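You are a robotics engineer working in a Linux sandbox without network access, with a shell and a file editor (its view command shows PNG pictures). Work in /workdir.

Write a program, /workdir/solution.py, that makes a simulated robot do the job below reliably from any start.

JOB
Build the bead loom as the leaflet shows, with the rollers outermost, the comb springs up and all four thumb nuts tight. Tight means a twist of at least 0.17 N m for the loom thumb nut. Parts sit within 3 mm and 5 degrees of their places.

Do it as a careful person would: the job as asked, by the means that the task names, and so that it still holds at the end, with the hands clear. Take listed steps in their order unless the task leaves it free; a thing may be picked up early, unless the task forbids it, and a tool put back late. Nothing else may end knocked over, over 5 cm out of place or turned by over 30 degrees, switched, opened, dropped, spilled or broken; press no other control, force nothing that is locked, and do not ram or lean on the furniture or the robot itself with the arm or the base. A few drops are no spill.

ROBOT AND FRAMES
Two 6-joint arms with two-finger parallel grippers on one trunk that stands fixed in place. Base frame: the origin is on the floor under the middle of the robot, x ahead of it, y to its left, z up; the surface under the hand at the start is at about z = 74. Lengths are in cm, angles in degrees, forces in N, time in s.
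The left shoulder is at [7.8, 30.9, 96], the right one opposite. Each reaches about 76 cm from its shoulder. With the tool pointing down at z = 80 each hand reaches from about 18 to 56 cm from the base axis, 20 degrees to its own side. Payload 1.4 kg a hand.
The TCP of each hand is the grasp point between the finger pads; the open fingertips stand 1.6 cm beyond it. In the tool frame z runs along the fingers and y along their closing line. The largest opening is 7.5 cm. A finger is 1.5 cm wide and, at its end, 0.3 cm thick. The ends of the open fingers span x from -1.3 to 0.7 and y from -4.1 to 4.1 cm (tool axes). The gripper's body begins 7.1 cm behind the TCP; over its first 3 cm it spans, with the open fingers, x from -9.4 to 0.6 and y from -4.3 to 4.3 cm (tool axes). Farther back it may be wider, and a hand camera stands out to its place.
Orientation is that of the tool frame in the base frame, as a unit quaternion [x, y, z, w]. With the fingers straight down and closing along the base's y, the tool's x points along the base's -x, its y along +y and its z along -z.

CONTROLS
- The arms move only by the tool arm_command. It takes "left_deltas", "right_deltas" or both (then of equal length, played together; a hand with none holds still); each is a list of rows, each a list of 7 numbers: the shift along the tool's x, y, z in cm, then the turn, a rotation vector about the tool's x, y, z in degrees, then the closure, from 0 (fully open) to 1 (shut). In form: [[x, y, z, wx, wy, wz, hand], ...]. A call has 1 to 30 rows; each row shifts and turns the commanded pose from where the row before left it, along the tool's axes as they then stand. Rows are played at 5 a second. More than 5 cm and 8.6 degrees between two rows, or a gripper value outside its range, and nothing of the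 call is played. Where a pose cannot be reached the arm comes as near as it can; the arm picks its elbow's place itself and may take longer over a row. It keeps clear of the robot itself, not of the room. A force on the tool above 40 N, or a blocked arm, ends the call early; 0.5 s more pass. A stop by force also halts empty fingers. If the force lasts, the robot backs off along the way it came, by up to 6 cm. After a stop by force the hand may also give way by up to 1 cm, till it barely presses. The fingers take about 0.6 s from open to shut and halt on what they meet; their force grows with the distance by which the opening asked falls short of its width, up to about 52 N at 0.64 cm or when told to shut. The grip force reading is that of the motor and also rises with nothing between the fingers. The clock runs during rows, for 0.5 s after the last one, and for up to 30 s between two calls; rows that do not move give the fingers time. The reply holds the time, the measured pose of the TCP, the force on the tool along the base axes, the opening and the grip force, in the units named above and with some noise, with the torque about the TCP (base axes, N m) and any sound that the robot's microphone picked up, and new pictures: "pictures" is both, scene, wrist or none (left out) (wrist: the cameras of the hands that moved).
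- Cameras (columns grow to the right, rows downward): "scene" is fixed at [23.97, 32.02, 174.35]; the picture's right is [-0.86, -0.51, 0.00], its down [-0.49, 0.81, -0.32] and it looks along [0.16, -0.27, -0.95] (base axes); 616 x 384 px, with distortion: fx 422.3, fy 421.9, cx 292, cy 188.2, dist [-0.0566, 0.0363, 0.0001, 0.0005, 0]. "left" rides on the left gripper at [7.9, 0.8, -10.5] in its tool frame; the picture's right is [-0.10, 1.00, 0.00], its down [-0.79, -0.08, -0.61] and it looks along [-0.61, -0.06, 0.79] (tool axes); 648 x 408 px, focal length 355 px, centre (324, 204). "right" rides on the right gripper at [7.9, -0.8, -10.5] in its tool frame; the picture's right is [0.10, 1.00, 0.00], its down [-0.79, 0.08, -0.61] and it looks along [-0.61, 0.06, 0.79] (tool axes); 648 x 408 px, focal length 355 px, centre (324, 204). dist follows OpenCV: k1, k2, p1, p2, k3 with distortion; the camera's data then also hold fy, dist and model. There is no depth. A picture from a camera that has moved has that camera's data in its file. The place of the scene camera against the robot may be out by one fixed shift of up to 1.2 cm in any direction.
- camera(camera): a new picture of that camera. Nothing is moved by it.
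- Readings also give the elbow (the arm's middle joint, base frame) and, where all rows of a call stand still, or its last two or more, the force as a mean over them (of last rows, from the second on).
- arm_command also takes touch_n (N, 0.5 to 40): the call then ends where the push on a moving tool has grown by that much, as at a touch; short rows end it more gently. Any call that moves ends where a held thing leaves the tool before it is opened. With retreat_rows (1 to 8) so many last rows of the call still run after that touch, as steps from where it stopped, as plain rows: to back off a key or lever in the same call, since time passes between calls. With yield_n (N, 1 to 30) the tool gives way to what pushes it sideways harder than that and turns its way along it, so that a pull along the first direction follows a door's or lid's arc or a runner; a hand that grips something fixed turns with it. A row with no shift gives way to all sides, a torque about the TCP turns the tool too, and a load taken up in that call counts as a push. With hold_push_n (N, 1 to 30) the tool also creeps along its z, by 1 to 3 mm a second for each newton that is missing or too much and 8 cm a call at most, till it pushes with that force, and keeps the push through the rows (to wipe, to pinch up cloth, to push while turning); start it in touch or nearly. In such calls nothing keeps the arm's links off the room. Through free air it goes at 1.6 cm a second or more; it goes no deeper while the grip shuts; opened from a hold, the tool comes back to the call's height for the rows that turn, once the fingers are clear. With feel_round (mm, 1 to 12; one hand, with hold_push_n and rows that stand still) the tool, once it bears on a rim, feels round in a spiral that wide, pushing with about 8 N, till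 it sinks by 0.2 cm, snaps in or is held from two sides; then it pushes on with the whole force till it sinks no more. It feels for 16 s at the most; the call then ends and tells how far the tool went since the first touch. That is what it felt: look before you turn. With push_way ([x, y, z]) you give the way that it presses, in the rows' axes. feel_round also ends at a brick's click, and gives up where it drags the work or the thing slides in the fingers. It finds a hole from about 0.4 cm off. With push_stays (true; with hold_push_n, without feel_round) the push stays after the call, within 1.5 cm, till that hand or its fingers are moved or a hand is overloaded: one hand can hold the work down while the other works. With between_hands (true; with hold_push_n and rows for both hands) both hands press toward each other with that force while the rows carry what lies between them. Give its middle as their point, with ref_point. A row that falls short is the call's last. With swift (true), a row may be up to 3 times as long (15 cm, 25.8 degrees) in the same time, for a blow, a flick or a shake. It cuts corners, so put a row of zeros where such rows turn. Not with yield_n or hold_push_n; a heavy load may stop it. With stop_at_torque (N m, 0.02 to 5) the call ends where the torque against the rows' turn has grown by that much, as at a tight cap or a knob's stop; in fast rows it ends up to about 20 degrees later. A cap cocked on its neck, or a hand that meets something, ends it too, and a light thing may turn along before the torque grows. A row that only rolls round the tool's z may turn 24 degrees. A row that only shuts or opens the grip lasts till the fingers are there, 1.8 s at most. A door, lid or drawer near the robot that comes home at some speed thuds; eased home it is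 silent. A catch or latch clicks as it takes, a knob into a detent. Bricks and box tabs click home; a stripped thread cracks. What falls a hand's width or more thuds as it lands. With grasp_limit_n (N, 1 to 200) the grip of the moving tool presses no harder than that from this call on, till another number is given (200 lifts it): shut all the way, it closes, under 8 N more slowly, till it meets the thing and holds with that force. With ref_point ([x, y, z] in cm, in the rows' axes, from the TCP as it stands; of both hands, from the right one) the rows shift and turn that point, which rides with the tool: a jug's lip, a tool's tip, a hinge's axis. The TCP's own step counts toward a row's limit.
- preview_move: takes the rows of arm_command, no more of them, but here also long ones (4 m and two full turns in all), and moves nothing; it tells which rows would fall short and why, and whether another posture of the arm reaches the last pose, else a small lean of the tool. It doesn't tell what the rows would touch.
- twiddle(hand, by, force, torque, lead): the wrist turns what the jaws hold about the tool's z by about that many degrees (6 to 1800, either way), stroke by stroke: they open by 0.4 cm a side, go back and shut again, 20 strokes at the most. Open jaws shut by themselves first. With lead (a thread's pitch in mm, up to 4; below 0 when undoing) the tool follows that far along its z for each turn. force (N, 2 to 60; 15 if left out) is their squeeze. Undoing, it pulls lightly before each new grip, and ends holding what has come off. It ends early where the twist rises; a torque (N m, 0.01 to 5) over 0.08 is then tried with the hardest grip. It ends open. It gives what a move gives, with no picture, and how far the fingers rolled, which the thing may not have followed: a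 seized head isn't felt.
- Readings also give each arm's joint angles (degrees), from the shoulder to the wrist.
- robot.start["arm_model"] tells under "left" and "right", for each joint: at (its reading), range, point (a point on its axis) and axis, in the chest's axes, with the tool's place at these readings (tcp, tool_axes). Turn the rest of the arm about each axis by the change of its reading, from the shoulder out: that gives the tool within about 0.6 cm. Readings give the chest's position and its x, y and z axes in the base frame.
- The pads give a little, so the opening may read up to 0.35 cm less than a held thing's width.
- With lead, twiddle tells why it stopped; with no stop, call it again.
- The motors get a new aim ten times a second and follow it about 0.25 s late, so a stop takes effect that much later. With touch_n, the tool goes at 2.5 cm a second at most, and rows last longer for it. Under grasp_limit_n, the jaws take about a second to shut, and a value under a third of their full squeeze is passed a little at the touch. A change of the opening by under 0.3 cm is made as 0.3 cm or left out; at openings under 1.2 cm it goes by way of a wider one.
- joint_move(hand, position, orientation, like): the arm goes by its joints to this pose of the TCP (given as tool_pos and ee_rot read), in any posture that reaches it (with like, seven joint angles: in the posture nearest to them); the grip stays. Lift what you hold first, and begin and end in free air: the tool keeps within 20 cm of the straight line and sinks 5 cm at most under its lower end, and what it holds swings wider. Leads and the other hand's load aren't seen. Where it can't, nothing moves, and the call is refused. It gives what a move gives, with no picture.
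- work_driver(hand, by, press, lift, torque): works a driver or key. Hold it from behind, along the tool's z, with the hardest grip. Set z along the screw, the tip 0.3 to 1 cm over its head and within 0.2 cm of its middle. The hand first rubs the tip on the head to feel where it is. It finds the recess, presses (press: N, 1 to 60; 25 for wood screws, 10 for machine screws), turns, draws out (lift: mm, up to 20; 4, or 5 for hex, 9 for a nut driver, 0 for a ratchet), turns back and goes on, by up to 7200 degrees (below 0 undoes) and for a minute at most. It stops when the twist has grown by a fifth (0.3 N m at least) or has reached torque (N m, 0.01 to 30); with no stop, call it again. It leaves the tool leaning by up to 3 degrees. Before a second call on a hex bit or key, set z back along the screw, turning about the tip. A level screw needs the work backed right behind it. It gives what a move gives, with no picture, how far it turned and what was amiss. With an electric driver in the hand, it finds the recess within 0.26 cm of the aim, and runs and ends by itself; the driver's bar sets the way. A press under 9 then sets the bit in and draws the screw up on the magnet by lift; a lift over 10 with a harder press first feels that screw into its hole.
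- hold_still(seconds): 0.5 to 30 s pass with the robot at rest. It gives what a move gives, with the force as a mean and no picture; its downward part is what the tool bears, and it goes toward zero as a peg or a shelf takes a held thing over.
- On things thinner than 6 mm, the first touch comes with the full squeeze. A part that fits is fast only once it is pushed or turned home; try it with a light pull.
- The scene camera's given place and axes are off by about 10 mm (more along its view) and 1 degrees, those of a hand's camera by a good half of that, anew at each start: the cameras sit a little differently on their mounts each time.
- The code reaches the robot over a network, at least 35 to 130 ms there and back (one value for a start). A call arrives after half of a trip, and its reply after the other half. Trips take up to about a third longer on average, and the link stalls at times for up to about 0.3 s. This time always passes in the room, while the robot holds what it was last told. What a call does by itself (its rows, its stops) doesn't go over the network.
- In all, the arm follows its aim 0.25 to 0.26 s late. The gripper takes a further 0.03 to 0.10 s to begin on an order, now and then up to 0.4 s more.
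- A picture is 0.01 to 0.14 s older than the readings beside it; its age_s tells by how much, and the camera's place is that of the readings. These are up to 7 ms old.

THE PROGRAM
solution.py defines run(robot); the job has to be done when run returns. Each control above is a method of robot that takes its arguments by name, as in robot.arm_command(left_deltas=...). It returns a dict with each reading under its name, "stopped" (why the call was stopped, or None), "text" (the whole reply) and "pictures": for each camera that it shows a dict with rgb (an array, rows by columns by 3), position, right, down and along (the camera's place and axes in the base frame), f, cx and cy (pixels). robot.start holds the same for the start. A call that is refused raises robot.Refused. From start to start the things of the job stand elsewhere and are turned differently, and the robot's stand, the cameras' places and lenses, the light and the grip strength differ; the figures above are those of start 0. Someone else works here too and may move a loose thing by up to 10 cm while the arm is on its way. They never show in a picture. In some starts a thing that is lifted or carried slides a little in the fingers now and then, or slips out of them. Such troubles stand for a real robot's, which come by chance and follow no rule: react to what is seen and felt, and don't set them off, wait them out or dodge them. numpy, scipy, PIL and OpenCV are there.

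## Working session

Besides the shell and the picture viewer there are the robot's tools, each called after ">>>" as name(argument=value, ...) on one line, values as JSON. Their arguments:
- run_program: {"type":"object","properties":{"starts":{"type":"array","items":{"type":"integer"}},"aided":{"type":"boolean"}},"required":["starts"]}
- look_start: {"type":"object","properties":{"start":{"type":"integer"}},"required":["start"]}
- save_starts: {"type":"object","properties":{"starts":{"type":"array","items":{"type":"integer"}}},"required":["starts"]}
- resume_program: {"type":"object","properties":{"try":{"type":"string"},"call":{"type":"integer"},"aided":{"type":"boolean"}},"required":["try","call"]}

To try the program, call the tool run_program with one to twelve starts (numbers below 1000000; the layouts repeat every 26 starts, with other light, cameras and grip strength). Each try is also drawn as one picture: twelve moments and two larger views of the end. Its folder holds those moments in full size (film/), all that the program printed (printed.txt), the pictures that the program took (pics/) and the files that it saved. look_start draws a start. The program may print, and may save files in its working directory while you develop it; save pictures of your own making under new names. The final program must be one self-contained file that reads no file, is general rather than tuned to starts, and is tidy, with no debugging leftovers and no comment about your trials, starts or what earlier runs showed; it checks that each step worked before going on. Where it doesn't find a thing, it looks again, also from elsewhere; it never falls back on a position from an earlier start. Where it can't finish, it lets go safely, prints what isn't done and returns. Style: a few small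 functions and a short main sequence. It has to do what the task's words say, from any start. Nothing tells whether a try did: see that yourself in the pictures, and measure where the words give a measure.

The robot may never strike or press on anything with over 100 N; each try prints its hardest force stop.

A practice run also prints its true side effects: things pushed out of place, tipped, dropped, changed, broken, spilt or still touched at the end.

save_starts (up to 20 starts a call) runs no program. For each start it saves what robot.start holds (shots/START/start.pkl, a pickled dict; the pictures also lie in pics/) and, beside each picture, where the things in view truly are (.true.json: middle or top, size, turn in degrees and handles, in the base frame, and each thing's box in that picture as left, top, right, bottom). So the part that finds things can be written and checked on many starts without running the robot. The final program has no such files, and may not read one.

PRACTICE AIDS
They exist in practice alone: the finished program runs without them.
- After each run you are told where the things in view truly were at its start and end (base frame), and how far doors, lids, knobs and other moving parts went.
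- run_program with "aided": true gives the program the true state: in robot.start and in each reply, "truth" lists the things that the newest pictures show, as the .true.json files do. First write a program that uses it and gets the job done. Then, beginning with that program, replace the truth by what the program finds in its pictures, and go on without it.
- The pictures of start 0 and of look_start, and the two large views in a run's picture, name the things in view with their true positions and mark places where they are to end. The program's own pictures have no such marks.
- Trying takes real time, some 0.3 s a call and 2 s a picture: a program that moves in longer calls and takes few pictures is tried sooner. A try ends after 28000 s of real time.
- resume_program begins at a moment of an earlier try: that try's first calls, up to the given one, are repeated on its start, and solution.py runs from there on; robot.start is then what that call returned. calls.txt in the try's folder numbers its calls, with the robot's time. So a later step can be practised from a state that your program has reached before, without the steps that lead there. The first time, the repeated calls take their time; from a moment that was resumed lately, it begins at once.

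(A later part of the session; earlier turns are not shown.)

```bash
cd /workdir; cat src/a_geometry.py src/b_parts.py src/c_vision.py
```

```text
"""Builds the bead loom with two arms, guided by the cameras on the hands.

Lengths are in cm and angles in degrees. A pose is a 4 x 4 matrix, and most
functions also take stacks of poses.
"""
import contextlib
import functools
import itertools
from dataclasses import dataclass

import cv2
import numpy as np
from numpy.linalg import inv, norm
from scipy.optimize import least_squares
from scipy.spatial import ConvexHull
from scipy.spatial.transform import Rotation

# ---------------------------------------------------------------- poses

X, Y, Z = 0, 1, 2
RANDOM = np.random.default_rng(0)


def twist(step):
    """The pose for a shift and a rotation vector, six numbers in all."""
    step = np.asarray(step, float)
    pose = np.zeros(step.shape[:-1] + (4, 4))
    turns = Rotation.from_rotvec(step[..., 3:].reshape(-1, 3), degrees=True)
    pose[..., :3, :3] = turns.as_matrix().reshape(step.shape[:-1] + (3, 3))
    pose[..., :3, 3] = step[..., :3]
    pose[..., 3, 3] = 1
    return pose


def untwist(pose):
    turns = Rotation.from_matrix(pose[..., :3, :3].reshape(-1, 3, 3)).as_rotvec(degrees=True)
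    return np.concatenate([pose[..., :3, 3], turns.reshape(pose.shape[:-2] + (3,))], -1)


def shift(x=0.0, y=0.0, z=0.0):
    x, y, z = np.broadcast_arrays(x, y, z)
    pose = np.tile(np.eye(4), x.shape + (1, 1))
    pose[..., :3, 3] = np.stack([x, y, z], -1)
    return pose


def turn(axis, degrees):
    angle = np.radians(degrees)
    pose = np.tile(np.eye(4), np.shape(angle) + (1, 1))
    i, j = (axis + 1) % 3, (axis + 2) % 3
    pose[..., i, i] = pose[..., j, j] = np.cos(angle)
    pose[..., j, i], pose[..., i, j] = np.sin(angle), -np.sin(angle)
    return pose


def rotate(pose, vectors):
    return vectors @ np.swapaxes(pose[..., :3, :3], -1, -2)


def carry(pose, points):
    return rotate(pose, points) + pose[..., None, :3, 3]


def spot(pose):
    return pose[..., :3, 3]


def about(frame, motion):
    """A motion given in the axes of a frame, as a motion of the world."""
    return frame @ motion @ inv(frame)


def level(pose, height):
    """The pose set flat at that height."""
    return shift(pose[X, 3], pose[Y, 3], height) @ turn(Z, np.degrees(np.arctan2(pose[Y, X], pose[X, X])))


def angle_between(a, b):
    return np.degrees(np.arccos(np.clip((a * b).sum(-1), -1, 1)))


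def unit(vectors):
    return vectors / (norm(vectors, axis=-1, keepdims=True) + 1e-12)


# ---------------------------------------------------------------- shapes

def box(x, y, z):
    """Corners of a box; each extent is a pair of limits or a half width."""
    return np.array(list(itertools.product(*[e if np.ndim(e) else (-e, e) for e in (x, y, z)])), float)


def circle(radius, z, count=32):
    angle = np.arange(count) * 2 * np.pi / count
    return np.c_[radius * np.cos(angle), radius * np.sin(angle), np.full(count, z)]


def rod(radius, low, high, count=32):
    return np.vstack([circle(radius, low, count), circle(radius, high, count)])


def slab(outline, half):
    """An outline in x and z, drawn out to both sides along y."""
    return np.array([(x, y, z) for x, z in outline for y in (-half, half)], float)


def edge_samples(start, end, normal_a, normal_b, step):
    """Rows of point, direction and the normals of the two faces along an edge."""
    count = max(1, round(norm(end - start) / step))
    points = start + (np.arange(count)[:, None] + 0.5) / count * (end - start)
    return np.c_[points, np.tile(np.r_[unit(end - start), normal_a, normal_b], (count, 1))]


class Shape:
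    """A rigid body of convex pieces. Trim has another colour; rims are outlines on faces that look up."""

    def __init__(self, pieces, trim=(), rims=(), step=0.25, bevel=0.0):
        self.pieces, self.rims, self.bevel = [*pieces, *trim], rims, bevel
        self.trim = [Shape([piece], step=5) for piece in trim]
        hulls = [ConvexHull(piece) for piece in self.pieces]
        planes = [np.unique(hull.equations.round(5) + 0.0, axis=0) for hull in hulls]
        self.planes = np.vstack(planes)
        self.firsts = np.cumsum([0] + [len(p) for p in planes[:-1]])
        self.corners = np.vstack(self.pieces)
        self.centre = (self.corners.min(0) + self.corners.max(0)) / 2
        self.radius = norm(self.corners - self.centre, axis=1).max()
        edges = [self._open_edges(i, hull, step) for i, hull in enumerate(hulls)]
        self.coloured = np.repeat(np.arange(len(edges)) < len(pieces), [len(e) for e in edges])
        for rows in edges[:len(pieces)]:
            rows[:, :3] -= bevel * unit(rows[:, 6:9] + rows[:, 9:])
        up = np.array([0.0, 0.0, 1.0])
        edges += [edge_samples(a, b, up, up, step) for rim in rims for a, b in zip(rim, np.roll(rim, -1, 0))]
        self.edges = np.vstack(edges)
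        self.on_rim = np.arange(len(self.edges)) >= len(self.coloured)
        self.coloured = np.r_[self.coloured, np.zeros(self.on_rim.sum(), bool)]
        low, high = np.vstack(pieces).min(0), np.vstack(pieces).max(0)
        cloud = RANDOM.uniform(low, high, (600, 3))
        self.core = cloud[self.distances(cloud)[:, :len(pieces)].min(1) < -0.05][:120]

    def _open_edges(self, index, hull, step):
        rows = []
        for a, neighbours in enumerate(hull.neighbors):
            for b in neighbours[neighbours > a]:
                if hull.equations[a, :3] @ hull.equations[b, :3] < 0.9999:
                    ends = hull.points[np.intersect1d(hull.simplices[a], hull.simplices[b])]
                    if len(rows) < 4 or RANDOM.uniform() < 1.5 * norm(ends[1] - ends[0]) / step:
                        rows.append(edge_samples(*ends, hull.equations[a, :3], hull.equations[b, :3], step))
        rows = np.vstack(rows)
        others = np.delete(self.distances(rows[:, :3]), index, 1)
        return rows[(others > 0.005).all(1)]

    def distances(self, points):
        """Signed distance, never overstated, from each point to each piece."""
        return np.maximum.reduceat(points @ self.planes[:, :3].T + self.planes[:, 3], self.firsts, -1)

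    def hides(self, points, eye, margin):
        """Which points lie behind the body, grown by the margin, as seen from the eye."""
        here = points @ self.planes[:, :3].T + self.planes[:, 3] - margin
        slope = self.planes[:, :3] @ eye + self.planes[:, 3] - margin - here
        cross = -here / np.where(abs(slope) < 1e-9, 1e-9, slope)
        enters = np.maximum.reduceat(np.where(slope <= -1e-9, cross, 0), self.firsts, 1)
        leaves = np.minimum.reduceat(np.where(slope > -1e-9, cross, 1), self.firsts, 1)
        return (np.maximum(enters, 0) < np.minimum(leaves, 1)).any(1)


# ---------------------------------------------------------------- the kit

TABLE = 74.0
BASE_TOP = 2.2
CHEEK_TOP = 4.95
STUD_TIP = 0.58     # how far above its seat a nut lies on the tip of its stud
MORTISES = [(x, y) for x in (4.5, -4.5) for y in (-12.5, 12.5)]

BASE = Shape([box(6.4, 17, (0.28, BASE_TOP))], step=0.5, rims=[
    np.array([(x + a * 0.705, y + b * 2.01, BASE_TOP) for a, b in ((1, 1), (-1, 1), (-1, -1), (1, -1))])
    for x, y in MORTISES])
CHEEK = Shape([
    box(2.0, 0.7, (-1.45, 0)), box(3.4, 0.7, (0, 2.35)), box((-3.4, 1.35), 0.7, (2.35, 3.95)),
    slab([(-3.4, 3.95), (-2.65, 3.95), (-2.65, 4.8), (-2.8, CHEEK_TOP), (-3.4, CHEEK_TOP)], 0.7),
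    slab([(-1.35, 3.95), (1.35, 3.95), (1.35, 4.8), (1.2, CHEEK_TOP), (-1.2, CHEEK_TOP), (-1.35, 4.8)], 0.7),
    slab([(3.4, 2.35), (2.65, 2.35), (2.65, 4.8), (2.8, CHEEK_TOP), (3.4, CHEEK_TOP)], 0.7),
], trim=[np.vstack([rod(0.3, CHEEK_TOP, 6.33, 16), circle(0.2, 6.47, 16)])], rims=[circle(0.32, CHEEK_TOP, 10)], bevel=0.025)
ROLLER = Shape([rod(1.2, -3.65, 3.65), rod(0.6, -5.3, 5.3)])
COMB = Shape([box(5.2, 0.6, (0, 1.0)), box(3.65, 0.6, (-0.6, 0))],
             trim=[carry(shift(z=1.3) @ turn(Y, 90), rod(0.4, -3, 3, 16))], bevel=0.02)
CAP = Shape([box(3.4, 1.15, (0, 0.8)), box(1.1, (0.8, 1.15), (-0.6, 0)), box(1.1, (-1.15, -0.8), (-0.6, 0))],
            rims=[circle(0.36, 0.8, 12)], bevel=0.02)
NUT = Shape([np.vstack([rod(1.13, -0.28, 0.7, 48), rod(1.18, -0.22, 0.64, 48)]), rod(0.7, -0.7, -0.28, 24)],
            rims=[circle(0.32, 0.7, 12)], step=0.12)
RACK = Shape([box(4.2, 11.0, (0, 1.85))], step=0.5)
TRAY = Shape([box(5.2, 10.3, (0, 0.4)), box((3.8, 5.2), 10.3, (0.4, 1.9)), box((-5.2, -3.8), 10.3, (0.4, 1.9))], step=0.5)
RACK_SLOTS = shift(0, np.array([-8.25, -2.75, 2.75, 8.25]), 2.0)
FULL_RACK = Shape(RACK.pieces + [carry(slot, box(3.4, 0.7, (-0.15, CHEEK_TOP - 1))) for slot in RACK_SLOTS], step=0.5)
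ROOM = Shape([slab([(21.3, 0), (40, 0), (40, 28), (30, 28)], 21.5)] + [
    carry(turn(Z, side * 45), box((43.6, 60), 60, (0, 80))) for side in (-1, 1)], step=20)


@dataclass
class Grip:
    """Where the pads take a part (y of the frame is their closing line), and how far the tips may reach past."""
    frame: np.ndarray
    width: float
    reaches: tuple
    cost: float = 0.0


@dataclass(eq=False)
class Kind:
    """A sort of part. `alike` are the turns that leave it as it is, `rests` the ways it lies on a top."""
    name: str
    shape: Shape
    colour: str
    alike: np.ndarray
    rests: list
    grips: list
    seats: list
    entries: tuple          # the heights above its seat at which it has to find its way into the loom,
    drop: float             # the height from which it may be let go,
    within: float = 0.06    # how well it has to be aimed,
    push: float = 8.0       # the force that brings it home,
    slack: tuple = (0.25, 0.25, 4)  # and how far it may then be off: sideways, in height and in angle
    stored: float = 0.0     # how high above the table it lies in its rack or tray
    flip: np.ndarray = None     # a turn after which it looks nearly the same

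    def __post_init__(self):
        self.rests = [shift(z=-carry(rest, self.shape.corners)[:, Z].min()) @ rest for rest in self.rests]
        options = [(grip.frame @ turn(Y, angle) @ shift(z=reach - 1.6), grip.width, grip.cost + 0.25 * rank)
                   for grip in self.grips for rank, reach in enumerate(grip.reaches) for angle in np.arange(0, 360, 7.5)]
        self.holds, self.widths, self.costs = map(np.array, zip(*options))

    def nearest_alike(self, pose, wanted):
        """Of all the poses that leave a part as it lies, the one most like the pose wanted."""
        steps = untwist(inv(pose @ self.alike) @ wanted)
        best = norm(steps[:, 3:], axis=1).argmin()
        return pose @ self.alike[best] @ turn(Z, steps[best, 5] * (len(self.alike) >= len(ROUND)))


def rocks(pose):
    """Whether a part that is let go in this pose will tip into another."""
    return 0.1 < abs(pose[Z, Z]) < 0.99


def on_cheek(x, y):
    """The pose on the base of the cheek in that mortise, its deep slot outermost."""
    return shift(x, y, BASE_TOP) @ turn(Z, np.sign(y) * 90)


LEVEL, HALF_TURN, ACROSS = np.eye(4), turn(Z, [0, 180]), turn(Z, 90)
ON_SIDE, ON_BACK = turn(X, 90), turn(X, 180)
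ROUND = turn(Z, np.arange(0, 360, 10))
ROCKING = shift(z=0.77) @ turn(X, 20)       # let go on its edge like this, a comb bar rocks upright
CHEEKS = Kind("cheek", CHEEK, "wood", LEVEL[None], [LEVEL, ON_SIDE, turn(X, -90)],
              [Grip(shift(z=3.6) @ way, 1.4, (1.2,)) for way in HALF_TURN]
              + [Grip(shift(z=3.4) @ ACROSS @ way, 6.8, (0.9, 0.4, 0.0), 0.5) for way in HALF_TURN],
              [on_cheek(x, y) for x, y in MORTISES], (1.45,), 0.3, 0.045, 20.0, stored=0.55, flip=HALF_TURN[1])
ROLLERS = Kind("roller", ROLLER, "blue", np.concatenate([ROUND, ROUND @ ON_BACK]), [turn(Y, 90)],
               [Grip(LEVEL, 2.4, (0.7, 0.45)), Grip(shift(z=2.3), 2.4, (0.55,), 0.8)],
               [shift(0, y, BASE_TOP + 2.95) @ turn(Y, 90) for y in (-14.5, 14.5)], (2.95,), 0.5, stored=0.75)
COMBS = Kind("comb bar", COMB, "red", HALF_TURN, [LEVEL, ON_SIDE],
             [Grip(shift(z=0.4), 1.2, (0.55, 0.3))]
             + [Grip(shift(x, 0, 0.4), 1.2, (0.4,), 0.3 * abs(x)) for x in (-4.2, -1.8, 1.8, 4.2)]
             + [Grip(shift(x, 0, 0.5) @ turn(X, way), 1.0, (0.35, 0.05), 3 * x - 12) for x in (4.5, 4.9) for way in (-90, 90)],
             [shift(0, y, BASE_TOP + 3.95) for y in (-10.5, 10.5)], (1.6, 0.6), 0.33, stored=0.75)
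CAPS = Kind("cap", CAP, "black", HALF_TURN, [LEVEL, ON_BACK, ON_SIDE],
            [Grip(shift(z=0.3), 2.3, (0.55, 0.3)), Grip(shift(z=0.45) @ ACROSS, 6.8, (0.3, 0.0, -0.2), 1.5)],
            [on_cheek(x, y) @ shift(z=CHEEK_TOP) for x, y in MORTISES], (1.55,), 0.8, flip=shift(z=0.2) @ ON_BACK)
NUTS = Kind("thumb nut", NUT, "yellow", ROUND, [LEVEL, ON_BACK, ON_SIDE], [Grip(LEVEL, 2.4, (0.4, 0.2, 0.0))],
            [shift(x, y, BASE_TOP + CHEEK_TOP + 1.5) for x, y in MORTISES], (0.8,), 0.8, slack=(0.5, 1.0, 15), flip=ON_BACK)
KINDS = [CHEEKS, ROLLERS, COMBS, CAPS, NUTS]


@functools.cache
def loom_shape(seats):
    """The base with cheeks in those seats, as one body."""
    cheeks = [[carry(CHEEKS.seats[seat], piece) for piece in CHEEK.pieces] for seat in seats]
    return Shape(BASE.pieces + [piece for cheek in cheeks for piece in cheek[:-1]], [cheek[-1] for cheek in cheeks],
                 [carry(CHEEKS.seats[seat], CHEEK.rims[0]) if seat in seats else rim for seat, rim in enumerate(BASE.rims)], 0.35)


@dataclass(eq=False)
class Part:
    kind: Kind
    pose: np.ndarray
    seat: int = None
    held: np.ndarray = None     # its pose in the tool's frame while a hand has it,
    width: float = None         # and the gap of the fingers on it
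    proof: float = np.inf       # how clearly the pictures show which way round it is
    tight: bool = False

    @property
    def body(self):
        return self.kind.shape, self.pose


# ---------------------------------------------------------------- vision

def colour_masks(rgb, mat):
    """Where each colour shows, judged against the colour of the green mat, and that colour."""
    light = np.log(cv2.GaussianBlur(rgb, (0, 0), 0.9) + 4)
    red, blue = light[..., 0] - light[..., 1], light[..., 2] - light[..., 1]
    green = (red < -0.07) & (blue < -0.08) & (rgb[..., 1] > 40)
    if green.mean() > 0.02:
        mat = np.median(light[green], 0)
    red, blue = red - mat[0] + mat[1], blue - mat[2] + mat[1]
    bright = (light - mat).max(2)
    warmth = blue + 1.35 * red
    return mat, {
        "blue": blue - red > 0.55,
        "red": red + 0.5 * blue > 0.75,
        "yellow": blue < -0.56,
        "glare": rgb[..., :2].min(2) > 215,
        "wood": (red > 0.44) & (warmth < 0.55) & (blue > -0.56),
        "brown": (red > 0.37) & (red < 0.75) & (warmth > 0.55) & (bright < 0.3),
        "grey": (abs(red - 0.19) < 0.11) & (abs(blue - 0.2) < 0.13) & (bright < 0.4),
        "black": (abs(red - 0.19) < 0.11) & (abs(blue - 0.2) < 0.13) & (bright < -0.2),
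    }


def sample(image, pixels):
    flat = pixels.reshape(len(pixels), -1, 2).astype(np.float32)
    values = cv2.remap(image, flat[..., 0], flat[..., 1], cv2.INTER_LINEAR, borderMode=cv2.BORDER_REPLICATE)
    return values.reshape(pixels.shape[:-1] + image.shape[2:])


@dataclass
class Match:
    """A body fitted to a picture: how much of it shows, and how well its edges and colour agree."""
    pose: np.ndarray
    seen: int = 0
    edges: float = 0.0
    colour: float = 0.0
    closeness: float = 0.0
    step: np.ndarray = None
    information: np.ndarray = None

    @property
    def score(self):
        return self.closeness * self.colour * self.seen / (self.seen + 8)

    @property
    def good(self):
        return self.seen >= 12 and self.edges > 0.55 and self.colour > (0.35 if self.edges > 0.8 and self.seen > 50 else 0.6)


class View:
    """A picture from a hand's camera, whose pose is `eye`; `hand` lists the bodies of that hand."""

    def __init__(self, picture, eye, hand, mat):
        rgb = picture["rgb"].astype(np.float32)
        self.eye, self.hand = eye, hand
        self.focal, self.middle = picture["f"], np.array([picture["cx"], picture["cy"]]) - 0.5
        self.size = np.array(rgb.shape[1::-1])
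        self.image = np.sqrt(cv2.GaussianBlur(rgb, (0, 0), 0.7) + 4) * 20
        self.mat, self.masks = colour_masks(rgb, mat)
        self.masks["black"] &= ~self.cover(hand, 3)
        self.masks["any wood"] = self.masks["wood"] | self.masks["brown"]
        self._blurred = {}

    def project(self, points):
        local = (points - spot(self.eye)) @ self.eye[:3, :3]
        return local[..., :2] / np.maximum(local[..., 2:], 0.3) * self.focal + self.middle

    def on_plane(self, pixels, height):
        rays = rotate(self.eye, np.c_[(pixels - self.middle) / self.focal, np.ones(len(pixels))])
        return spot(self.eye) + rays * (height - self.eye[Z, 3]) / np.minimum(rays[:, 2:], -1e-3)

    def cover(self, bodies, margin=0):
        """The pixels that the bodies take up."""
        mask = np.zeros(self.size[::-1], np.uint8)
        for shape, pose in bodies:
            for piece in shape.pieces:
                outline = cv2.convexHull((self.project(carry(pose, piece)) * 8).astype(np.int32))
                cv2.fillConvexPoly(mask, outline, 1, shift=3)
        return cv2.dilate(mask, np.ones((2 * margin + 1,) * 2)) > 0

    def shows(self, points, bodies):
        """Which points lie in the picture and behind none of the bodies."""
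        pixels = self.project(points)
        shown = ((pixels > 3) & (pixels < self.size - 4)).all(1) & ((points - spot(self.eye)) @ self.eye[:3, Z] > 3)
        for shape, pose in [*self.hand, *bodies]:
            back = inv(pose)
            shown[shown] = ~shape.hides(carry(back, points[shown]), spot(back @ self.eye), 0.12)
        return shown

    def visible_edges(self, shape, pose, bodies):
        """Indices of the edge samples that show, and which of them lie on the outline."""
        eye = spot(inv(pose) @ self.eye)
        points, normals = shape.edges[:, :3], shape.edges[:, 6:].reshape(-1, 2, 3)
        facing = (normals * unit(eye - points)[:, None]).sum(2)
        outline = facing[:, 0] * facing[:, 1] < 0
        crease = ((normals[:, 0] * normals[:, 1]).sum(1) < 0.75) | shape.on_rim
        index = np.flatnonzero(outline | (crease & (facing.min(1) > 0.12)))
        index = index[~shape.hides(points[index], eye, -0.02 - shape.bevel)]
        index = index[self.shows(carry(pose, points[index]), bodies)]
        return index, outline[index]

    def edge_pixels(self, edges, pose):
        """Pixels of edge samples and the normals there, pointing out of the body."""
        pixels = self.project(carry(pose, edges[:, :3]))
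        along = unit(self.project(carry(pose, edges[:, :3] + 0.01 * edges[:, 3:6])) - pixels)
        outward = self.project(carry(pose, edges[:, :3] + 0.01 * (edges[:, 6:9] + edges[:, 9:]))) - pixels
        normals = along[:, ::-1] * [1, -1]
        return pixels, normals * np.where((normals * outward).sum(1, keepdims=True) < 0, -1, 1)

    def contrasts(self, pixels, normals, reach):
        """Offsets along the normals, the picture's contrast at each, and where that has its peaks."""
        offsets = np.arange(-reach - 1, reach + 1.1, 0.5)
        line = pixels[:, None] + offsets[:, None] * normals[:, None]
        profile = sum(sample(self.image, line + k * normals[:, None, ::-1] * [1, -1]) for k in (-1.2, 0, 1.2)) / 3
        slope = norm(profile[:, 2:] - profile[:, :-2], axis=2)
        peaks = np.where((slope[:, 1:-1] >= slope[:, :-2]) & (slope[:, 1:-1] > slope[:, 2:]), slope[:, 1:-1], 0)
        return offsets[1:-1], slope, np.pad(peaks, ((0, 0), (1, 1)))

    def nearest_edges(self, pixels, normals, reach):
        """Offset along each normal to the most marked edge near by, and its contrast."""
        offsets, slope, peaks = self.contrasts(pixels, normals, reach)
        best = np.maximum((peaks ** 0.5 * np.exp(-0.5 * (offsets / reach) ** 2)).argmax(1), 1)
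        before, peak, after = (slope[np.arange(len(best)), best + k] for k in (-1, 0, 1))
        fine = np.clip(0.25 * (before - after) / np.minimum(before - 2 * peak + after, -1e-6), -0.5, 0.5)
        return offsets[best] + fine, np.where(peaks.max(1) > 0, peak, 0)

    def blurred(self, colour, blur):
        if (colour, blur) not in self._blurred:
            self._blurred[colour, blur] = cv2.GaussianBlur(self.masks[colour].astype(np.float32), (0, 0), blur)
        return self._blurred[colour, blur]

    def colour_share(self, shape, colour, pose, bodies):
        points = carry(pose, shape.core)
        points = points[self.shows(points, [*bodies, *((trim, pose) for trim in shape.trim)])]
        if not len(points):
            return 0.0
        coloured, glaring = (sample(self.blurred(name, 0.5), self.project(points)) for name in (colour, "glare"))
        return coloured.sum() / max(np.maximum(coloured, 1 - glaring).sum(), 0.15 * len(points))

    def locate(self, shape, colour, guess, spread, bodies=(), axes=None):
        """Finds a body near a guess. The spread is the doubt in shift and turn, along the axes of a pose or the world's."""
        frame = np.eye(4) if axes is None else axes.copy()
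        frame[:3, 3] = carry(guess, shape.centre)[0]
        bodies = [(other, pose) for other, pose in bodies if self.may_hide(other, pose, frame, shape.radius)]
        fit = Fit(self, shape, colour, guess, frame, np.array(spread, float), bodies)
        best = fit.refine(np.zeros(6))
        for _ in range(3):
            if best.edges < 0.9 or best.colour < 0.8:
                best = max(best, fit.refine(fit.by_colour()), key=lambda match: match.score)
        for _ in range(3):
            if best.seen >= 12 and best.colour > 0.5 and best.closeness < 0.85:
                best = max(best, fit.refine(fit.by_edges(best.step), (2, 2, 2)), key=lambda match: match.score)
        return best

    def locate_within(self, shape, colour, guess, spreads, bodies=(), axes=None):
        """Tries ever wider spreads; a wider one has to give a clearly better match."""
        best = Match(guess)
        for spread in spreads:
            if not (best.good and best.edges > 0.85):
                match = self.locate(shape, colour, guess, spread, bodies, axes)
                best = match if match.score > best.score + 0.06 else best
        return best

    def may_hide(self, shape, pose, target, radius):
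        ray, away = spot(target) - spot(self.eye), carry(pose, shape.centre)[0] - spot(self.eye)
        return norm(away - ray * np.clip(away @ ray / (ray @ ray), 0, 1)) < shape.radius + radius + 2


@dataclass
class Fit:
    """The search for a body in a view. Its poses are steps from the guess, along the axes of the frame."""
    view: View
    shape: Shape
    colour: str
    guess: np.ndarray
    frame: np.ndarray
    spread: np.ndarray
    bodies: list

    def pose(self, steps):
        return about(self.frame, twist(steps)) @ self.guess

    def edges(self, step):
        """For the edge samples that show: pixels, normals, shift along these for each step, and which are sure to stand out."""
        index, outline = self.view.visible_edges(self.shape, self.pose(step), self.bodies)
        pixels, normals = self.view.edge_pixels(self.shape.edges[index], self.pose(step))
        moved = self.view.project(carry(self.pose(step + np.eye(6) * 1e-3), self.shape.edges[index, :3]))
        return pixels, normals, ((moved - pixels) * normals).sum(2).T / 1e-3, outline | self.shape.on_rim[index]

    def by_colour(self):
        """The step that lays the outline best on the coloured patch."""
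        view, shape, step, width = self.view, self.shape, np.zeros(6), self.spread
        scale = view.focal / norm(spot(self.guess) - spot(view.eye))
        for count in (2500, 800, 400):
            index, outline = view.visible_edges(shape, self.pose(step), self.bodies)
            edges = shape.edges[index[outline & shape.coloured[index]]]
            if len(edges) < 8:
                break
            edges = edges[::1 + len(edges) // 120]
            normals = view.edge_pixels(edges, self.pose(step))[1]
            blur = np.clip(np.round(0.3 * scale * max(width[:3].max(), 0.01 * shape.radius * width[3:].max())), 1, 12)
            steps = step + RANDOM.normal(size=(count, 6)) * width
            pixels = view.project(carry(self.pose(steps), edges[:, :3]))
            mask = view.blurred(self.colour, blur)
            score = (sample(mask, pixels - blur * normals) - sample(mask, pixels + blur * normals)).mean(1)
            step, width = steps[(score - 0.004 * ((steps / self.spread) ** 2).sum(1)).argmax()], width * 0.35
        return step

    def by_edges(self, start, reach=12):
        """The step near by that lays most edges on edges of the picture, looking farthest where the fit is held least."""
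        pixels, normals, slopes, _ = self.edges(start)
        offsets, _, peaks = self.view.contrasts(pixels, normals, reach)
        near = np.exp(-(offsets[:, None] - offsets) ** 2 / 1.2)
        votes = np.pad((np.clip((peaks - 3) / 6, 0, 1)[..., None] * near).max(1), ((0, 0), (1, 1)))
        scatter = np.linalg.cholesky(inv(slopes.T @ slopes / (0.5 * len(slopes)) + np.diag(self.spread ** -2.0))).T
        steps = np.zeros((1, 6))
        for width in (2.5, 0.8, 0.3):
            steps = np.vstack([steps, steps[RANDOM.integers(len(steps), size=1500)] + RANDOM.normal(size=(1500, 6)) @ scatter * width])
            columns = np.clip(np.rint((steps @ slopes.T - offsets[0]) * 2).astype(int) + 1, 0, len(offsets) + 1)
            score = votes[np.arange(len(slopes)), columns].sum(1) - 0.2 * (((start + steps) / self.spread) ** 2).sum(1)
            steps = steps[np.argsort(-score)[:12]]
        return start + steps[0]

    def refine(self, step, reaches=(4, 3, 2, 2)):
        """Draws the body's edges to the nearest ones in the picture."""
        prior = np.diag(6 / self.spread ** 2)
        for reach in reaches:
            pixels, normals, slopes, sure = self.edges(step)
            if sure.sum() < 8:
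                return Match(self.guess)
            offsets, contrast = self.view.nearest_edges(pixels, normals, reach)
            trust = np.clip((contrast - 4) / 12, 0, 1) * np.where(sure, 1, 0.5)
            change = np.zeros(6)
            for _ in range(6):
                misses = offsets - slopes @ change
                weights = trust / (1 + (misses / (reach / 4)) ** 2)
                information = slopes.T @ (weights[:, None] * slopes)
                change = np.linalg.solve(information + prior, slopes.T @ (weights * offsets) - prior @ step)
            step = step + change
        agree = ((abs(misses) < 1) & (contrast > 6))[sure].mean()
        closeness = (np.exp(-(misses / 0.9) ** 2) * np.clip((contrast - 3) / 4, 0, 1)).mean() - 0.04 * step @ prior @ step / len(sure)
        share = self.view.colour_share(self.shape, self.colour, self.pose(step), self.bodies)
        return Match(self.pose(step), sure.sum(), agree, share, closeness, step, information)
```

```bash
cd /workdir; cat src/d_hand.py src/e_arm.py
```

```text
# ---------------------------------------------------------------- the hand

OPEN = 7.5
FINGERTIPS = (0, 0, 1.6)


def finger(side):
    """A finger whose pad lies at y = 0 and whose back is towards that side."""
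    tip = [(0.65, 0, 1.6), (0.65, 0.3, 1.6), (-0.81, 0, 1.6), (-0.81, 0.3, 1.6)]
    knee = [(0.62, 0.05, -1.0), (0.62, 0.72, -1.0), (-2.93, 0.1, -1.0), (-2.93, 0.6, -1.0)]
    root = [(0.6, 0.15, -4.6), (0.6, 2.21, -4.6), (-5.87, 0.23, -4.6), (-5.87, 2.0, -4.6)]
    pieces = [np.array(tip + knee), np.array(knee + root), box((-9, 0.7), (0.1, 2.45), (-7.1, -4.6))]
    return Shape([piece * [1, side, 1] for piece in pieces], step=0.45)


FINGERS = {side: finger(side) for side in (-1, 1)}
PALM = Shape([box((-9.4, 0.8), 4.8, (-10.1, -6.4))], step=1.5)
CAMERA_POINTS = np.array(list(itertools.product((6.6, 8.4, 10.2), (-2.4, -1.2, 0, 1.2, 2.4), (-13, -11, -9))))
WRIST_POINTS = np.vstack([circle(4.5, z, 12) for z in np.arange(-26, -10, 2.5)] + [circle(7.0, -16.6, 16)]) - [4.4, 0, 0]
SIGHT_LINE = np.linspace([7.9, 0, -10.5], [1.6, 0, -1.2], 10)     # from the camera towards the fingertips


def hand_bodies(tool, gap):
    return [(PALM, tool)] + [(shape, tool @ shift(y=side * gap / 2)) for side, shape in FINGERS.items()]


def hand_points(gap):
    """Points all over the hand and its camera, in the tool's frame."""
    clouds = [carry(pose, np.vstack([shape.corners, shape.edges[shape.edges[:, Z] > -1.5, :3], shape.edges[::4, :3]]))
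              for shape, pose in hand_bodies(np.eye(4), gap)]
    return np.vstack(clouds + [CAMERA_POINTS, WRIST_POINTS])


def finger_outline(gap, camera_y):
    """The fingers' edges that stand out against the table in the hand's own camera."""
    lines = []
    for side in (-1, 1):
        edges = [((0.63, 0.31, 1.45), (0.63, 0.72, -0.85)), ((0.63, 0.72, -1.0), (0.64, 2.21, -4.6)),
                 ((0.63, 0.05, 1.6), (0.63, 0.26, 1.6))]
        if gap / 2 - side * camera_y > 0.6:
            edges += [((-0.83, 0.01, 1.59), (-5.67, 0.23, -4.46)), ((0.63, 0.01, 1.6), (-0.83, 0.01, 1.59))]
        for ends in edges:
            start, end = (np.array(ends) + [0, gap / 2, 0]) * [1, side, 1]
            lines.append(edge_samples(start, end, np.zeros(3), np.zeros(3), 0.25))
    return np.vstack(lines)


def fit_camera_mount(views, gaps, mount):
    """The camera's pose in the tool's frame, from pictures of the fingers at several gaps."""
    outlines = [finger_outline(gap, mount[Y, 3]) for gap in gaps]

    def pixels(steps, view, outline):
        return view.project(carry(view.eye @ inv(twist(steps) @ mount), outline[:, :3]))

    def nearness(view):
        contrast = norm(np.dstack(np.gradient(cv2.GaussianBlur(view.image, (0, 0), 1), axis=(0, 1))), axis=2)
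        grey = cv2.dilate(view.masks["grey"].astype(np.uint8), np.ones((7, 7)))
        return cv2.distanceTransform(((contrast < 4) | (grey == 0)).astype(np.uint8), cv2.DIST_L2, 3)

    spread = np.array([0.6, 0.6, 0.6, 0.7, 0.7, 0.7])
    maps, best = [nearness(view) for view in views], None
    for _ in range(4):
        step = np.zeros(6)
        for width, limit in ((1, 20), (0.4, 8), (0.15, 4)):
            steps = step + RANDOM.normal(size=(2500, 6)) * spread * width
            cost = sum(np.minimum(sample(near, pixels(steps, view, outline)), limit).mean(1)
                       for near, view, outline in zip(maps, views, outlines))
            step = steps[cost.argmin()]
        for reach in (6, 4, 3, 2, 2):
            found = []
            for view, outline in zip(views, outlines):
                places, normals = view.edge_pixels(outline, view.eye @ inv(twist(step) @ mount))
                offsets, contrast = view.nearest_edges(places, normals, reach)
                found.append((view, outline[contrast > 8], (places + offsets[:, None] * normals)[contrast > 8], normals[contrast > 8]))
            fit = least_squares(lambda s: np.concatenate([((pixels(s, v, o) - p) * n).sum(1) for v, o, p, n in found] + [0.2 * s / spread]),
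                                step, loss="cauchy", f_scale=reach / 5)
            step = fit.x
        share = (abs(fit.fun[:-6]) < 0.7).sum() / sum(map(len, outlines))
        if best is None or share > best[0]:
            best = share, twist(step) @ mount
        if share > 0.8:
            break
    return best


# ---------------------------------------------------------------- the arms

DOWN = turn(Y, 180)
WRIST = shift(4.4, 0, 16.63)
LINKS = np.array([26.4, 25.224, 7.4])
ELBOW_BEND = 13.76
LOWEST = np.array([-140, -60, 24, -86, -86, -116.0])
HIGHEST = np.array([140, 110, 165, 86, 86, 116.0])
STIFFNESS = np.array([80, 80, 80, 10, 10, 10.0])            # N m for each radian that a joint trails its command
FRICTION = np.array([0.45, 0.6, 0.47, 1.04, 1.1, 0.85])     # how far a moving joint trails its command,
DRAG = np.array([0, 0.81, 0.59, 0.18, 0, 0])                # and how much farther for its burden
SAG = np.array([0, 0.41, -0.12, 0.44, -0.24, 0])            # how far its burden bends a joint beyond its reading
DROOP = np.array([0.05, 0.38, 0.22, 0.05, 0, -0.05])        # how far a free joint rests beyond its command
PLAY = np.array([0.14, 0.06, 0.03, 0.08, 0.11, 0.09])       # how far a link trails its motor ...
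PLAY_LAG = np.array([0.12, 1.6, 0.95, 0.35, 0.35, 0.3])     # ... once the motor trails its command by this much
PRELOAD = np.array([0.22, 0, 0, -0.55, 0.6, 0.45])          # too little to move a joint, enough to take up its play
KICK = np.array([1.3, 0.35, 0.56, 1.75, 1.65, 1.25])        # the least pulse that moves a joint without burden,
KICK_GAIN = np.array([0.55, 0.5, 0.6, 0.42, 0.38, 0.42])    # its step for each degree more,
KICK_SCATTER = np.array([0.15, 0.15, 0.25, 0.12, 0.08, 0.08])   # and how much such steps vary
MOST_LAG = 8.0
STRETCHED = 55                                              # with the elbow straighter than this, the joints wander
FLEX = 0.025                                                # cm that the links give for each newton
JOINT_SETS = np.array(list(itertools.product((0, 1), repeat=6)))[1:]
SHOULDER = np.eye(6)[1]
NUDGES = np.vstack([np.zeros(6), np.eye(6) * 0.01])
FOLDED = np.array([25, -2, 96, 76, 0, 0.0])
SAFE_HEIGHT = TABLE + 12.5
DOUBT = np.array([3.0] * 3 + [4.0] * 3 + [3.0] * 3 + [0.8] * 2 + [0.08] * 3 + [0.3] * 3)


class Trouble(Exception):
    """A step did not work out and has to be planned anew."""


class OutOfReach(Trouble):
    """The arm cannot get to a pose."""


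def pointing(yaw, pitch=0.0, roll=0.0):
    """The tool's orientation, its fingers leaning forward by the pitch."""
    return turn(Z, yaw) @ turn(Y, -np.asarray(pitch)) @ turn(X, roll) @ DOWN


def link_angles(q):
    return np.radians(np.cumsum(q[..., 1:4], -1) - [0, ELBOW_BEND, 0])


def wrist_turn(q):
    return turn(Y, q[..., 1:4].sum(-1) - 180) @ turn(X, q[..., 4]) @ turn(Z, q[..., 5]) @ DOWN


def forward(q):
    """The tool's pose relative to the shoulder for joint angles."""
    links = link_angles(q)
    return turn(Z, q[..., 0]) @ shift(2 + np.sin(links) @ LINKS, 0, np.cos(links) @ LINKS) @ wrist_turn(q) @ WRIST


def inverse(pose):
    """Joint angles for a pose relative to the shoulder; NaN where it is out of reach."""
    x, y, z = np.moveaxis(spot(pose @ inv(WRIST)), -1, 0)
    swing = np.degrees(np.arctan2(y, x))
    m = turn(Z, -swing) @ pose @ DOWN
    lean = np.arctan2(m[..., 0, 2], m[..., 2, 2]) + np.pi
    out, up = np.hypot(x, y) - 2 - LINKS[2] * np.sin(lean), z - LINKS[2] * np.cos(lean)
    cosine = (out ** 2 + up ** 2 - LINKS[0] ** 2 - LINKS[1] ** 2) / (2 * LINKS[0] * LINKS[1])
    elbow = np.arccos(np.where(abs(cosine) <= 1, cosine, np.nan))
    shoulder = np.arctan2(out, up) - np.arctan2(LINKS[1] * np.sin(elbow), LINKS[0] + LINKS[1] * np.cos(elbow))
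    rest = [shoulder, elbow, lean - shoulder - elbow, -np.arcsin(np.clip(m[..., 1, 2], -1, 1)), np.arctan2(m[..., 1, 0], m[..., 1, 1])]
    return np.stack([swing, *np.degrees(rest)], -1) + [0, 0, ELBOW_BEND, -ELBOW_BEND, 0, 0]


def burden(q):
    """A measure of how hard the arm's own weight turns each joint."""
    upper, fore, last = np.moveaxis(np.sin(link_angles(q)), -1, 0)
    hand = wrist_turn(q)[..., :3, :3] @ [-0.22, 0, 1]
    outer, none = last + hand[..., 0], 0 * last
    return np.stack([none, upper + 0.7 * fore + 0.2 * outer, fore + 0.3 * outer, outer, hand[..., 1], none], -1)


def friction(q):
    return FRICTION + DRAG * abs(burden(q))


def lead(q, change, share):
    """How far the command has to be ahead of the joints for them to make such a change."""
    return (share * friction(q) + PLAY) * np.sign(change) * (abs(change) > 0.06) - DROOP


def joint_room(q):
    """Distance to the nearest joint limit, of which a straight elbow is the worst; negative beyond it or out of reach."""
    return np.nan_to_num(np.minimum((q - LOWEST) / [1, 1, 2.5, 1, 1, 1], HIGHEST - q).min(-1), nan=-99)


def best_pulse(misses, joint_sets):
    """The small change of one of those sets of joints that does most against the misses, with the least scatter."""
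    slopes = (misses[0] - misses[1:]).T / 0.01 * joint_sets[:, None]
    effort = np.eye(6) * (0.3 + 0.004 * (slopes ** 2).sum(1, keepdims=True))
    changes = np.linalg.solve(slopes.transpose(0, 2, 1) @ slopes + effort, (misses[0] @ slopes)[..., None])
    left = misses[0] - (slopes @ changes)[..., 0]
    costs = (left ** 2).sum(1) + (changes * (effort @ changes)).sum((1, 2)) + 0.15 * ((slopes * KICK_SCATTER) ** 2).sum((1, 2))
    change = changes[costs.argmin(), :, 0]
    return change / max(1, (abs(change) / [1.1, 0.8, 0.8, 1.1, 1.1, 1.1]).max())


def eased(start, end, count):
    share = np.arange(1, count + 1) / count
    return start + (0.5 * share + 0.5 * share ** 2 * (3 - 2 * share))[:, None] * (end - start)


class Arm:
    """One arm. Poses are true ones: the readings corrected by what the camera has shown."""

    def __init__(self, robot, name):
        self.robot, self.name, self.side = robot, name, 1 if name == "left" else -1
        self.shoulder = shift(6, 30 * self.side, 96)
        self.errors = np.zeros(len(DOUBT))
        self.mount = shift(7.94, 0.77 * self.side, -10.48) @ turn(Z, 5.6 * self.side) @ turn(Y, -37.7) @ turn(Z, 90)
        self.mat = np.log([94.0, 114.0, 92.0])
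        self.closure, self.load, self.kicks = 0.0, None, np.array([KICK, KICK])
        self.setbacks = []      # the poses in which it has had trouble
        self.read(robot.start)
        self.command, self.unsynced = self.motors.copy(), 0

    def read(self, reply):
        """Takes in a reply; the rounded joint readings are sharpened by the tool's pose."""
        a = reply[self.name + "_joint angles"]
        q = np.array([-self.side * a[0], a[1], a[3], a[4], self.side * (a[5] - 90), self.side * a[6]])
        pose = shift(*reply[self.name + "_tool_pos"])
        pose[:3, :3] = Rotation.from_quat(reply[self.name + "_ee_rot"]).as_matrix()
        misses = untwist(inv(pose) @ self.shoulder @ forward(q + NUDGES)) / np.repeat([0.008, 0.035], 3)
        slopes = np.vstack([(misses[1:] - misses[0]).T / 0.01, np.eye(6) / 0.03])
        self.motors = q - np.linalg.lstsq(slopes, np.r_[misses[0], np.zeros(6)], rcond=None)[0]
        self.gap, self.reply = reply[self.name + "_finger_gap"], reply

    @property
    def angles(self):
        return self.motors - PLAY * np.clip((self.command - self.motors + DROOP) / PLAY_LAG, -1, 1)

    @property
    def tool(self):
        return self.pose_at(self.angles)

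    def pose_at(self, angles, errors=None):
        e = self.errors if errors is None else errors
        return self.shoulder @ twist(np.r_[e[6:11], 0]) @ forward(angles + SAG * burden(angles) + e[:6]) @ twist(e[11:])

    def angles_for(self, pose):
        e = self.errors
        q = inverse(inv(self.shoulder @ twist(np.r_[e[6:11], 0])) @ pose @ inv(twist(e[11:]))) - e[:6]
        return q - SAG * burden(q)

    def resync(self):
        """Sets the commanded pose outright to where the arm stands, since it drifts from the sum of many rows."""
        q = np.clip(self.motors - DROOP, LOWEST, HIGHEST)
        pose = self.shoulder @ forward(q)
        with contextlib.suppress(self.robot.Refused):
            self.read(self.robot.joint_move(hand=self.name, position=spot(pose).tolist(),
                                            orientation=Rotation.from_matrix(pose[:3, :3]).as_quat().tolist()))
            self.command, self.unsynced = q, 0

    def play(self, commands, closures=None, **options):
        """Runs through commanded joint angles, one to a row. Returns why the robot stopped, if it did."""
        if not np.isfinite(commands).all():
            raise OutOfReach("the way is out of reach")
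        closures = np.broadcast_to(self.closure if closures is None else closures, len(commands))
        rows, ends = [], [self.command]
        for command, closure in zip(np.clip(commands, LOWEST - 2, HIGHEST + 2), closures):
            for parts in itertools.count(1):
                path = np.linspace(ends[-1], command, parts + 1)
                steps = untwist(inv(forward(path[:-1])) @ forward(path[1:]))
                if max(norm(steps[:, :3], axis=1).max() / 4.9, norm(steps[:, 3:], axis=1).max() / 8.5) < 1 + 2 * ("swift" in options):
                    break
            rows += [[*map(float, step), float(closure)] for step in steps]
            ends += list(path[1:])
        for first in range(0, len(rows), 30):
            batch = rows[first:first + 30]
            self.read(self.robot.arm_command(**{self.name + "_deltas": batch}, **options))
            self.command, self.closure, self.unsynced = ends[first + len(batch)], batch[-1][6], self.unsynced + 1
            stopped = self.reply["stopped"]
            if stopped or "out of reach" in self.reply["text"]:
                self.command = self.motors - DROOP
                self.resync()
                if not stopped and abs(ends[-1] - self.motors).max() > 4:
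                    raise OutOfReach("the arm falls short")
                return stopped
        return None

    def commands_for(self, path, force=0.0):
        """Commands that take the joints along a path: they lead by the friction, and make the tool bear down with that force."""
        path = np.vstack([[self.angles] * 3, path, [path[-1]] * 2])
        changes = np.where(np.ptp(path, axis=0) > 0.1, path[3:] - path[:-3], 0)
        leads = lead(path[3:], 20 * changes, 0.9) + self.bearing(path[3:], force, FINGERTIPS)
        return np.vstack([self.angles + leads[0], path[3:] + leads])

    def follow(self, path, **options):
        self.check(self.play(self.commands_for(path), **options))

    def glide(self, goal, step=1.0):
        """Moves the tool straight to a pose, by about that many cm a row."""
        way = untwist(inv(self.tool) @ goal)
        count = int(max(norm(way[:3]) / step, norm(way[3:]) / (3 * step))) + 1
        path = self.angles_for(self.tool @ twist(eased(np.zeros(6), way, count)))
        if joint_room(path).min() < -1.5:
            raise OutOfReach("the way is out of reach")
        self.follow(path)

    def misses(self, goal, point):
        """How far a point of the tool is from its goal, as the arm stands and with each joint nudged.

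        Sideways this counts from the line along which the shoulder alone would lower the point to its goal.
        """
        poses, goal = self.pose_at(self.angles + NUDGES) @ shift(*point), goal @ shift(*point)
        misses = np.c_[spot(goal) - spot(poses), untwist(goal @ inv(poses))[:, 3:]]
        fall = misses[2, :3] - misses[0, :3]
        misses[:, :2] -= misses[:, 2:3] * fall[:2] / fall[2]
        return misses

    def settle(self, goal, point=(0, 0, 0), within=0.05, above=0.0, tries=12, gently=False):
        """Pulses the joints till a point of the tool is at its goal, or that far above it. Returns the steps it took.

        Gently means with no pulses of the shoulder and the elbow, which may overshoot downward.
        """
        tolerances = np.r_[within, within, np.inf if gently else 0.22, np.array([1.1, 1.1, 0.7]) * (0.8 + 5 * within)]
        joint_sets = JOINT_SETS[~JOINT_SETS[:, 1:3].any(1)] if gently else JOINT_SETS
        held_up = 0
        for count in range(tries):
            misses = self.misses(goal, point) + [0, 0, above, 0, 0, 0]
            too_high, misses = -misses[0, Z], misses / tolerances
            if (held_up := (held_up + 1) * (too_high > 0.55)) > 4:
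                raise Trouble("something is in the way")
            if abs(too_high) > (0.25 if gently else 0.55):
                self.sink(too_high + 0.2 * np.sign(too_high))
            elif max(norm(misses[0, :2]), abs(misses[0, 2:]).max()) > 1:
                self.pulse(best_pulse(misses, joint_sets))
            else:
                return count
        return tries

    def pulse(self, change):
        """Makes a small change of the joints against their friction, and learns how hard each has to be kicked."""
        start, way = self.angles, np.sign(change) * (abs(change) > 0.02)
        sides = (way > 0).astype(int), np.arange(6)
        kick = np.where(way != 0, way * (self.kicks[sides] + 2 * (friction(start) - FRICTION)) + change / KICK_GAIN, PRELOAD)
        self.check(self.play(start - DROOP + [kick, PRELOAD + 0.7 * change]))
        short = way * (change - (self.angles - start)) / KICK_GAIN
        self.kicks[sides] = np.clip(self.kicks[sides] + np.clip(0.6 * short, -0.3, 0.3), KICK - 0.7, KICK + 1.0)

    def sink(self, depth):
        """Lowers the tool, or lifts it, by the shoulder alone, while friction holds the other joints."""
        drop = (self.tool - self.pose_at(self.angles + SHOULDER))[Z, 3]
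        command = self.angles + PRELOAD - DROOP
        self.check(self.play([command + SHOULDER * (np.sign(depth) * friction(command) + depth / drop * share) for share in (0, 0.5, 1, 1)]))

    def bearing(self, angles, force, point):
        """The lag of the joints that makes a point of the tool press down with that force."""
        heights = spot(self.pose_at(angles[..., None, :] + NUDGES) @ shift(*point))[..., Z]
        lag = np.degrees(force * np.degrees(heights[..., :1] - heights[..., 1:]) / STIFFNESS)
        return lag / np.maximum(1, abs(lag).max(-1, keepdims=True) / MOST_LAG)

    def bear(self, force, point):
        """Presses a point of the tool down where it stands."""
        command = self.angles - DROOP + SHOULDER * friction(self.angles) + self.bearing(self.angles, force, point)
        self.check(self.play([(self.command + command) / 2, command, command]))

    def press(self, goal, force, point):
        """Takes a short step down to a pose, and bears on with that force."""
        angles = self.angles_for(goal)
        way = self.angles_for(shift(z=-1) @ goal) - angles
        command = angles + lead(angles, way, 0.7) + self.bearing(angles, force, point)
        self.check(self.play([(self.command + command) / 2, command, command]))

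    def screw(self, point, turns, **options):
        """Turns the tool clockwise about a point's plumb line, a row to each angle, bearing down a little.

        Returns the twist that it meets in the end, or NaN if the twist has stopped it or made the pads slip.
        """
        path = self.angles_for(about(shift(*point), turn(Z, -turns)) @ self.tool)
        path = path[np.cumprod(joint_room(path) > -1) > 0]
        if not len(path):
            raise Trouble("the hand can turn no farther")
        stopped = self.play(self.commands_for(path, 3.0), **options)
        if stopped and ("torque" in stopped or "held thing" in stopped):
            return np.nan
        self.check(stopped)
        return self.reply[self.name + "_wrist_torque"][Z]

    def rest(self, **options):
        self.play([self.angles + PRELOAD - DROOP] * 2, **options)

    def set_gap(self, gap, **options):
        """Lets the joints come to rest and moves the fingers."""
        self.play([self.angles + PRELOAD - DROOP] * 4, np.repeat([self.closure, np.clip(1 - gap / OPEN, 0, 1)], 2), **options)

    def ease_grip(self):
        """Opens the fingers a little if they are shut."""
        self.set_gap(approach_gap(self.gap) if self.closure == 1 else self.gap)

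    def points(self):
        """The hand and its load as points in the tool's frame."""
        load = [] if self.load is None else [carry(self.load.held, self.load.kind.shape.corners)]
        return np.vstack([hand_points(self.gap), *load])

    def way_out(self, angles, points):
        """Joint angles from these on up, till the hand is above everything on the table."""
        tool = self.pose_at(angles)
        rise = max(SAFE_HEIGHT - carry(tool, points)[:, Z].min(), 0)
        path = self.angles_for(shift(z=np.linspace(0, rise, 2 + int(rise / 1.8))[1:]) @ tool)
        path = [angles, *path[np.cumprod((joint_room(path) > 0) & (path[:, 2] > 33)) > 0]]
        while carry(self.pose_at(path[-1]), points)[:, Z].min() < SAFE_HEIGHT - 0.1 and path[-1][1] > LOWEST[1]:
            path.append(path[-1] - 1.5 * SHOULDER)

    def rise(self):
        if len(path := self.way_out(self.angles, self.points())[1:]):
            self.follow(path)

    def travel(self, goal, bodies):
        """Goes up, across and down to a pose, drawing the arm in on the way if it has to."""
        points, end = self.points(), self.angles_for(goal)
        if joint_room(end) < -1.5:
            raise OutOfReach("the pose is out of reach")
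        near = norm(spot(goal) - spot(self.tool)) < 6 and abs(end - self.angles).max() < 25
        if near and clearance(carry(self.pose_at(eased(self.angles, end, 6)), points), bodies).min() > 0.8:
            path = eased(self.angles, end, 4)
        else:
            up, down = self.way_out(self.angles, points), self.way_out(end, points)[::-1]
            middle = (up[-1] + down[0]) / 2
            ways = [self.across([up[-1], middle * (1 - pull) + pull * np.r_[middle[0], FOLDED[1:4], middle[4:]], down[0]], points)
                    for pull in (0, 0.4, 0.8)]
            across = max(ways, key=lambda way: clearance(carry(self.pose_at(way), points), bodies, 2.0).min().round(1))
            path = np.vstack([up[1:], across, down[1:]])
        self.follow(path)
        if norm(spot(forward(self.command) - forward(self.motors))) > 4 or abs(self.command - self.motors)[3:].max() > 7:
            raise Trouble("the arm does not follow")

    def across(self, stations, points):
        first, middle, last = stations
        count = 2 + int(max((abs(last - first) / [3.5, 4, 6, 6, 6, 6]).max(), norm(middle - (first + last) / 2) / 3))
        share = eased(np.zeros(1), np.ones(1), count)
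        path = first + share * (last - first) + 4 * share * (1 - share) * (middle - (first + last) / 2)
        path = np.vstack([first, path])
        for _ in range(3):
            poses = self.pose_at(path)
            lack = np.maximum(SAFE_HEIGHT - carry(poses, points)[..., Z].min(1), 0)
            path[:, 1] -= np.degrees(lack / norm(spot(poses) - spot(self.shoulder), axis=1))
        return path

    def check(self, stopped):
        if stopped:
            raise Trouble(stopped)

    def look(self):
        """Lets the joints come to rest and takes a picture."""
        if self.unsynced > 12 or abs(self.command - self.motors).max() > 3.5:
            self.resync()
        self.rest(pictures="wrist")
        pictures = self.reply.get("pictures") or self.robot.camera(camera=self.name)["pictures"]
        view = View(pictures[self.name], self.tool @ self.mount, hand_bodies(self.tool, self.gap), self.mat)
        self.mat = view.mat
        return view
```

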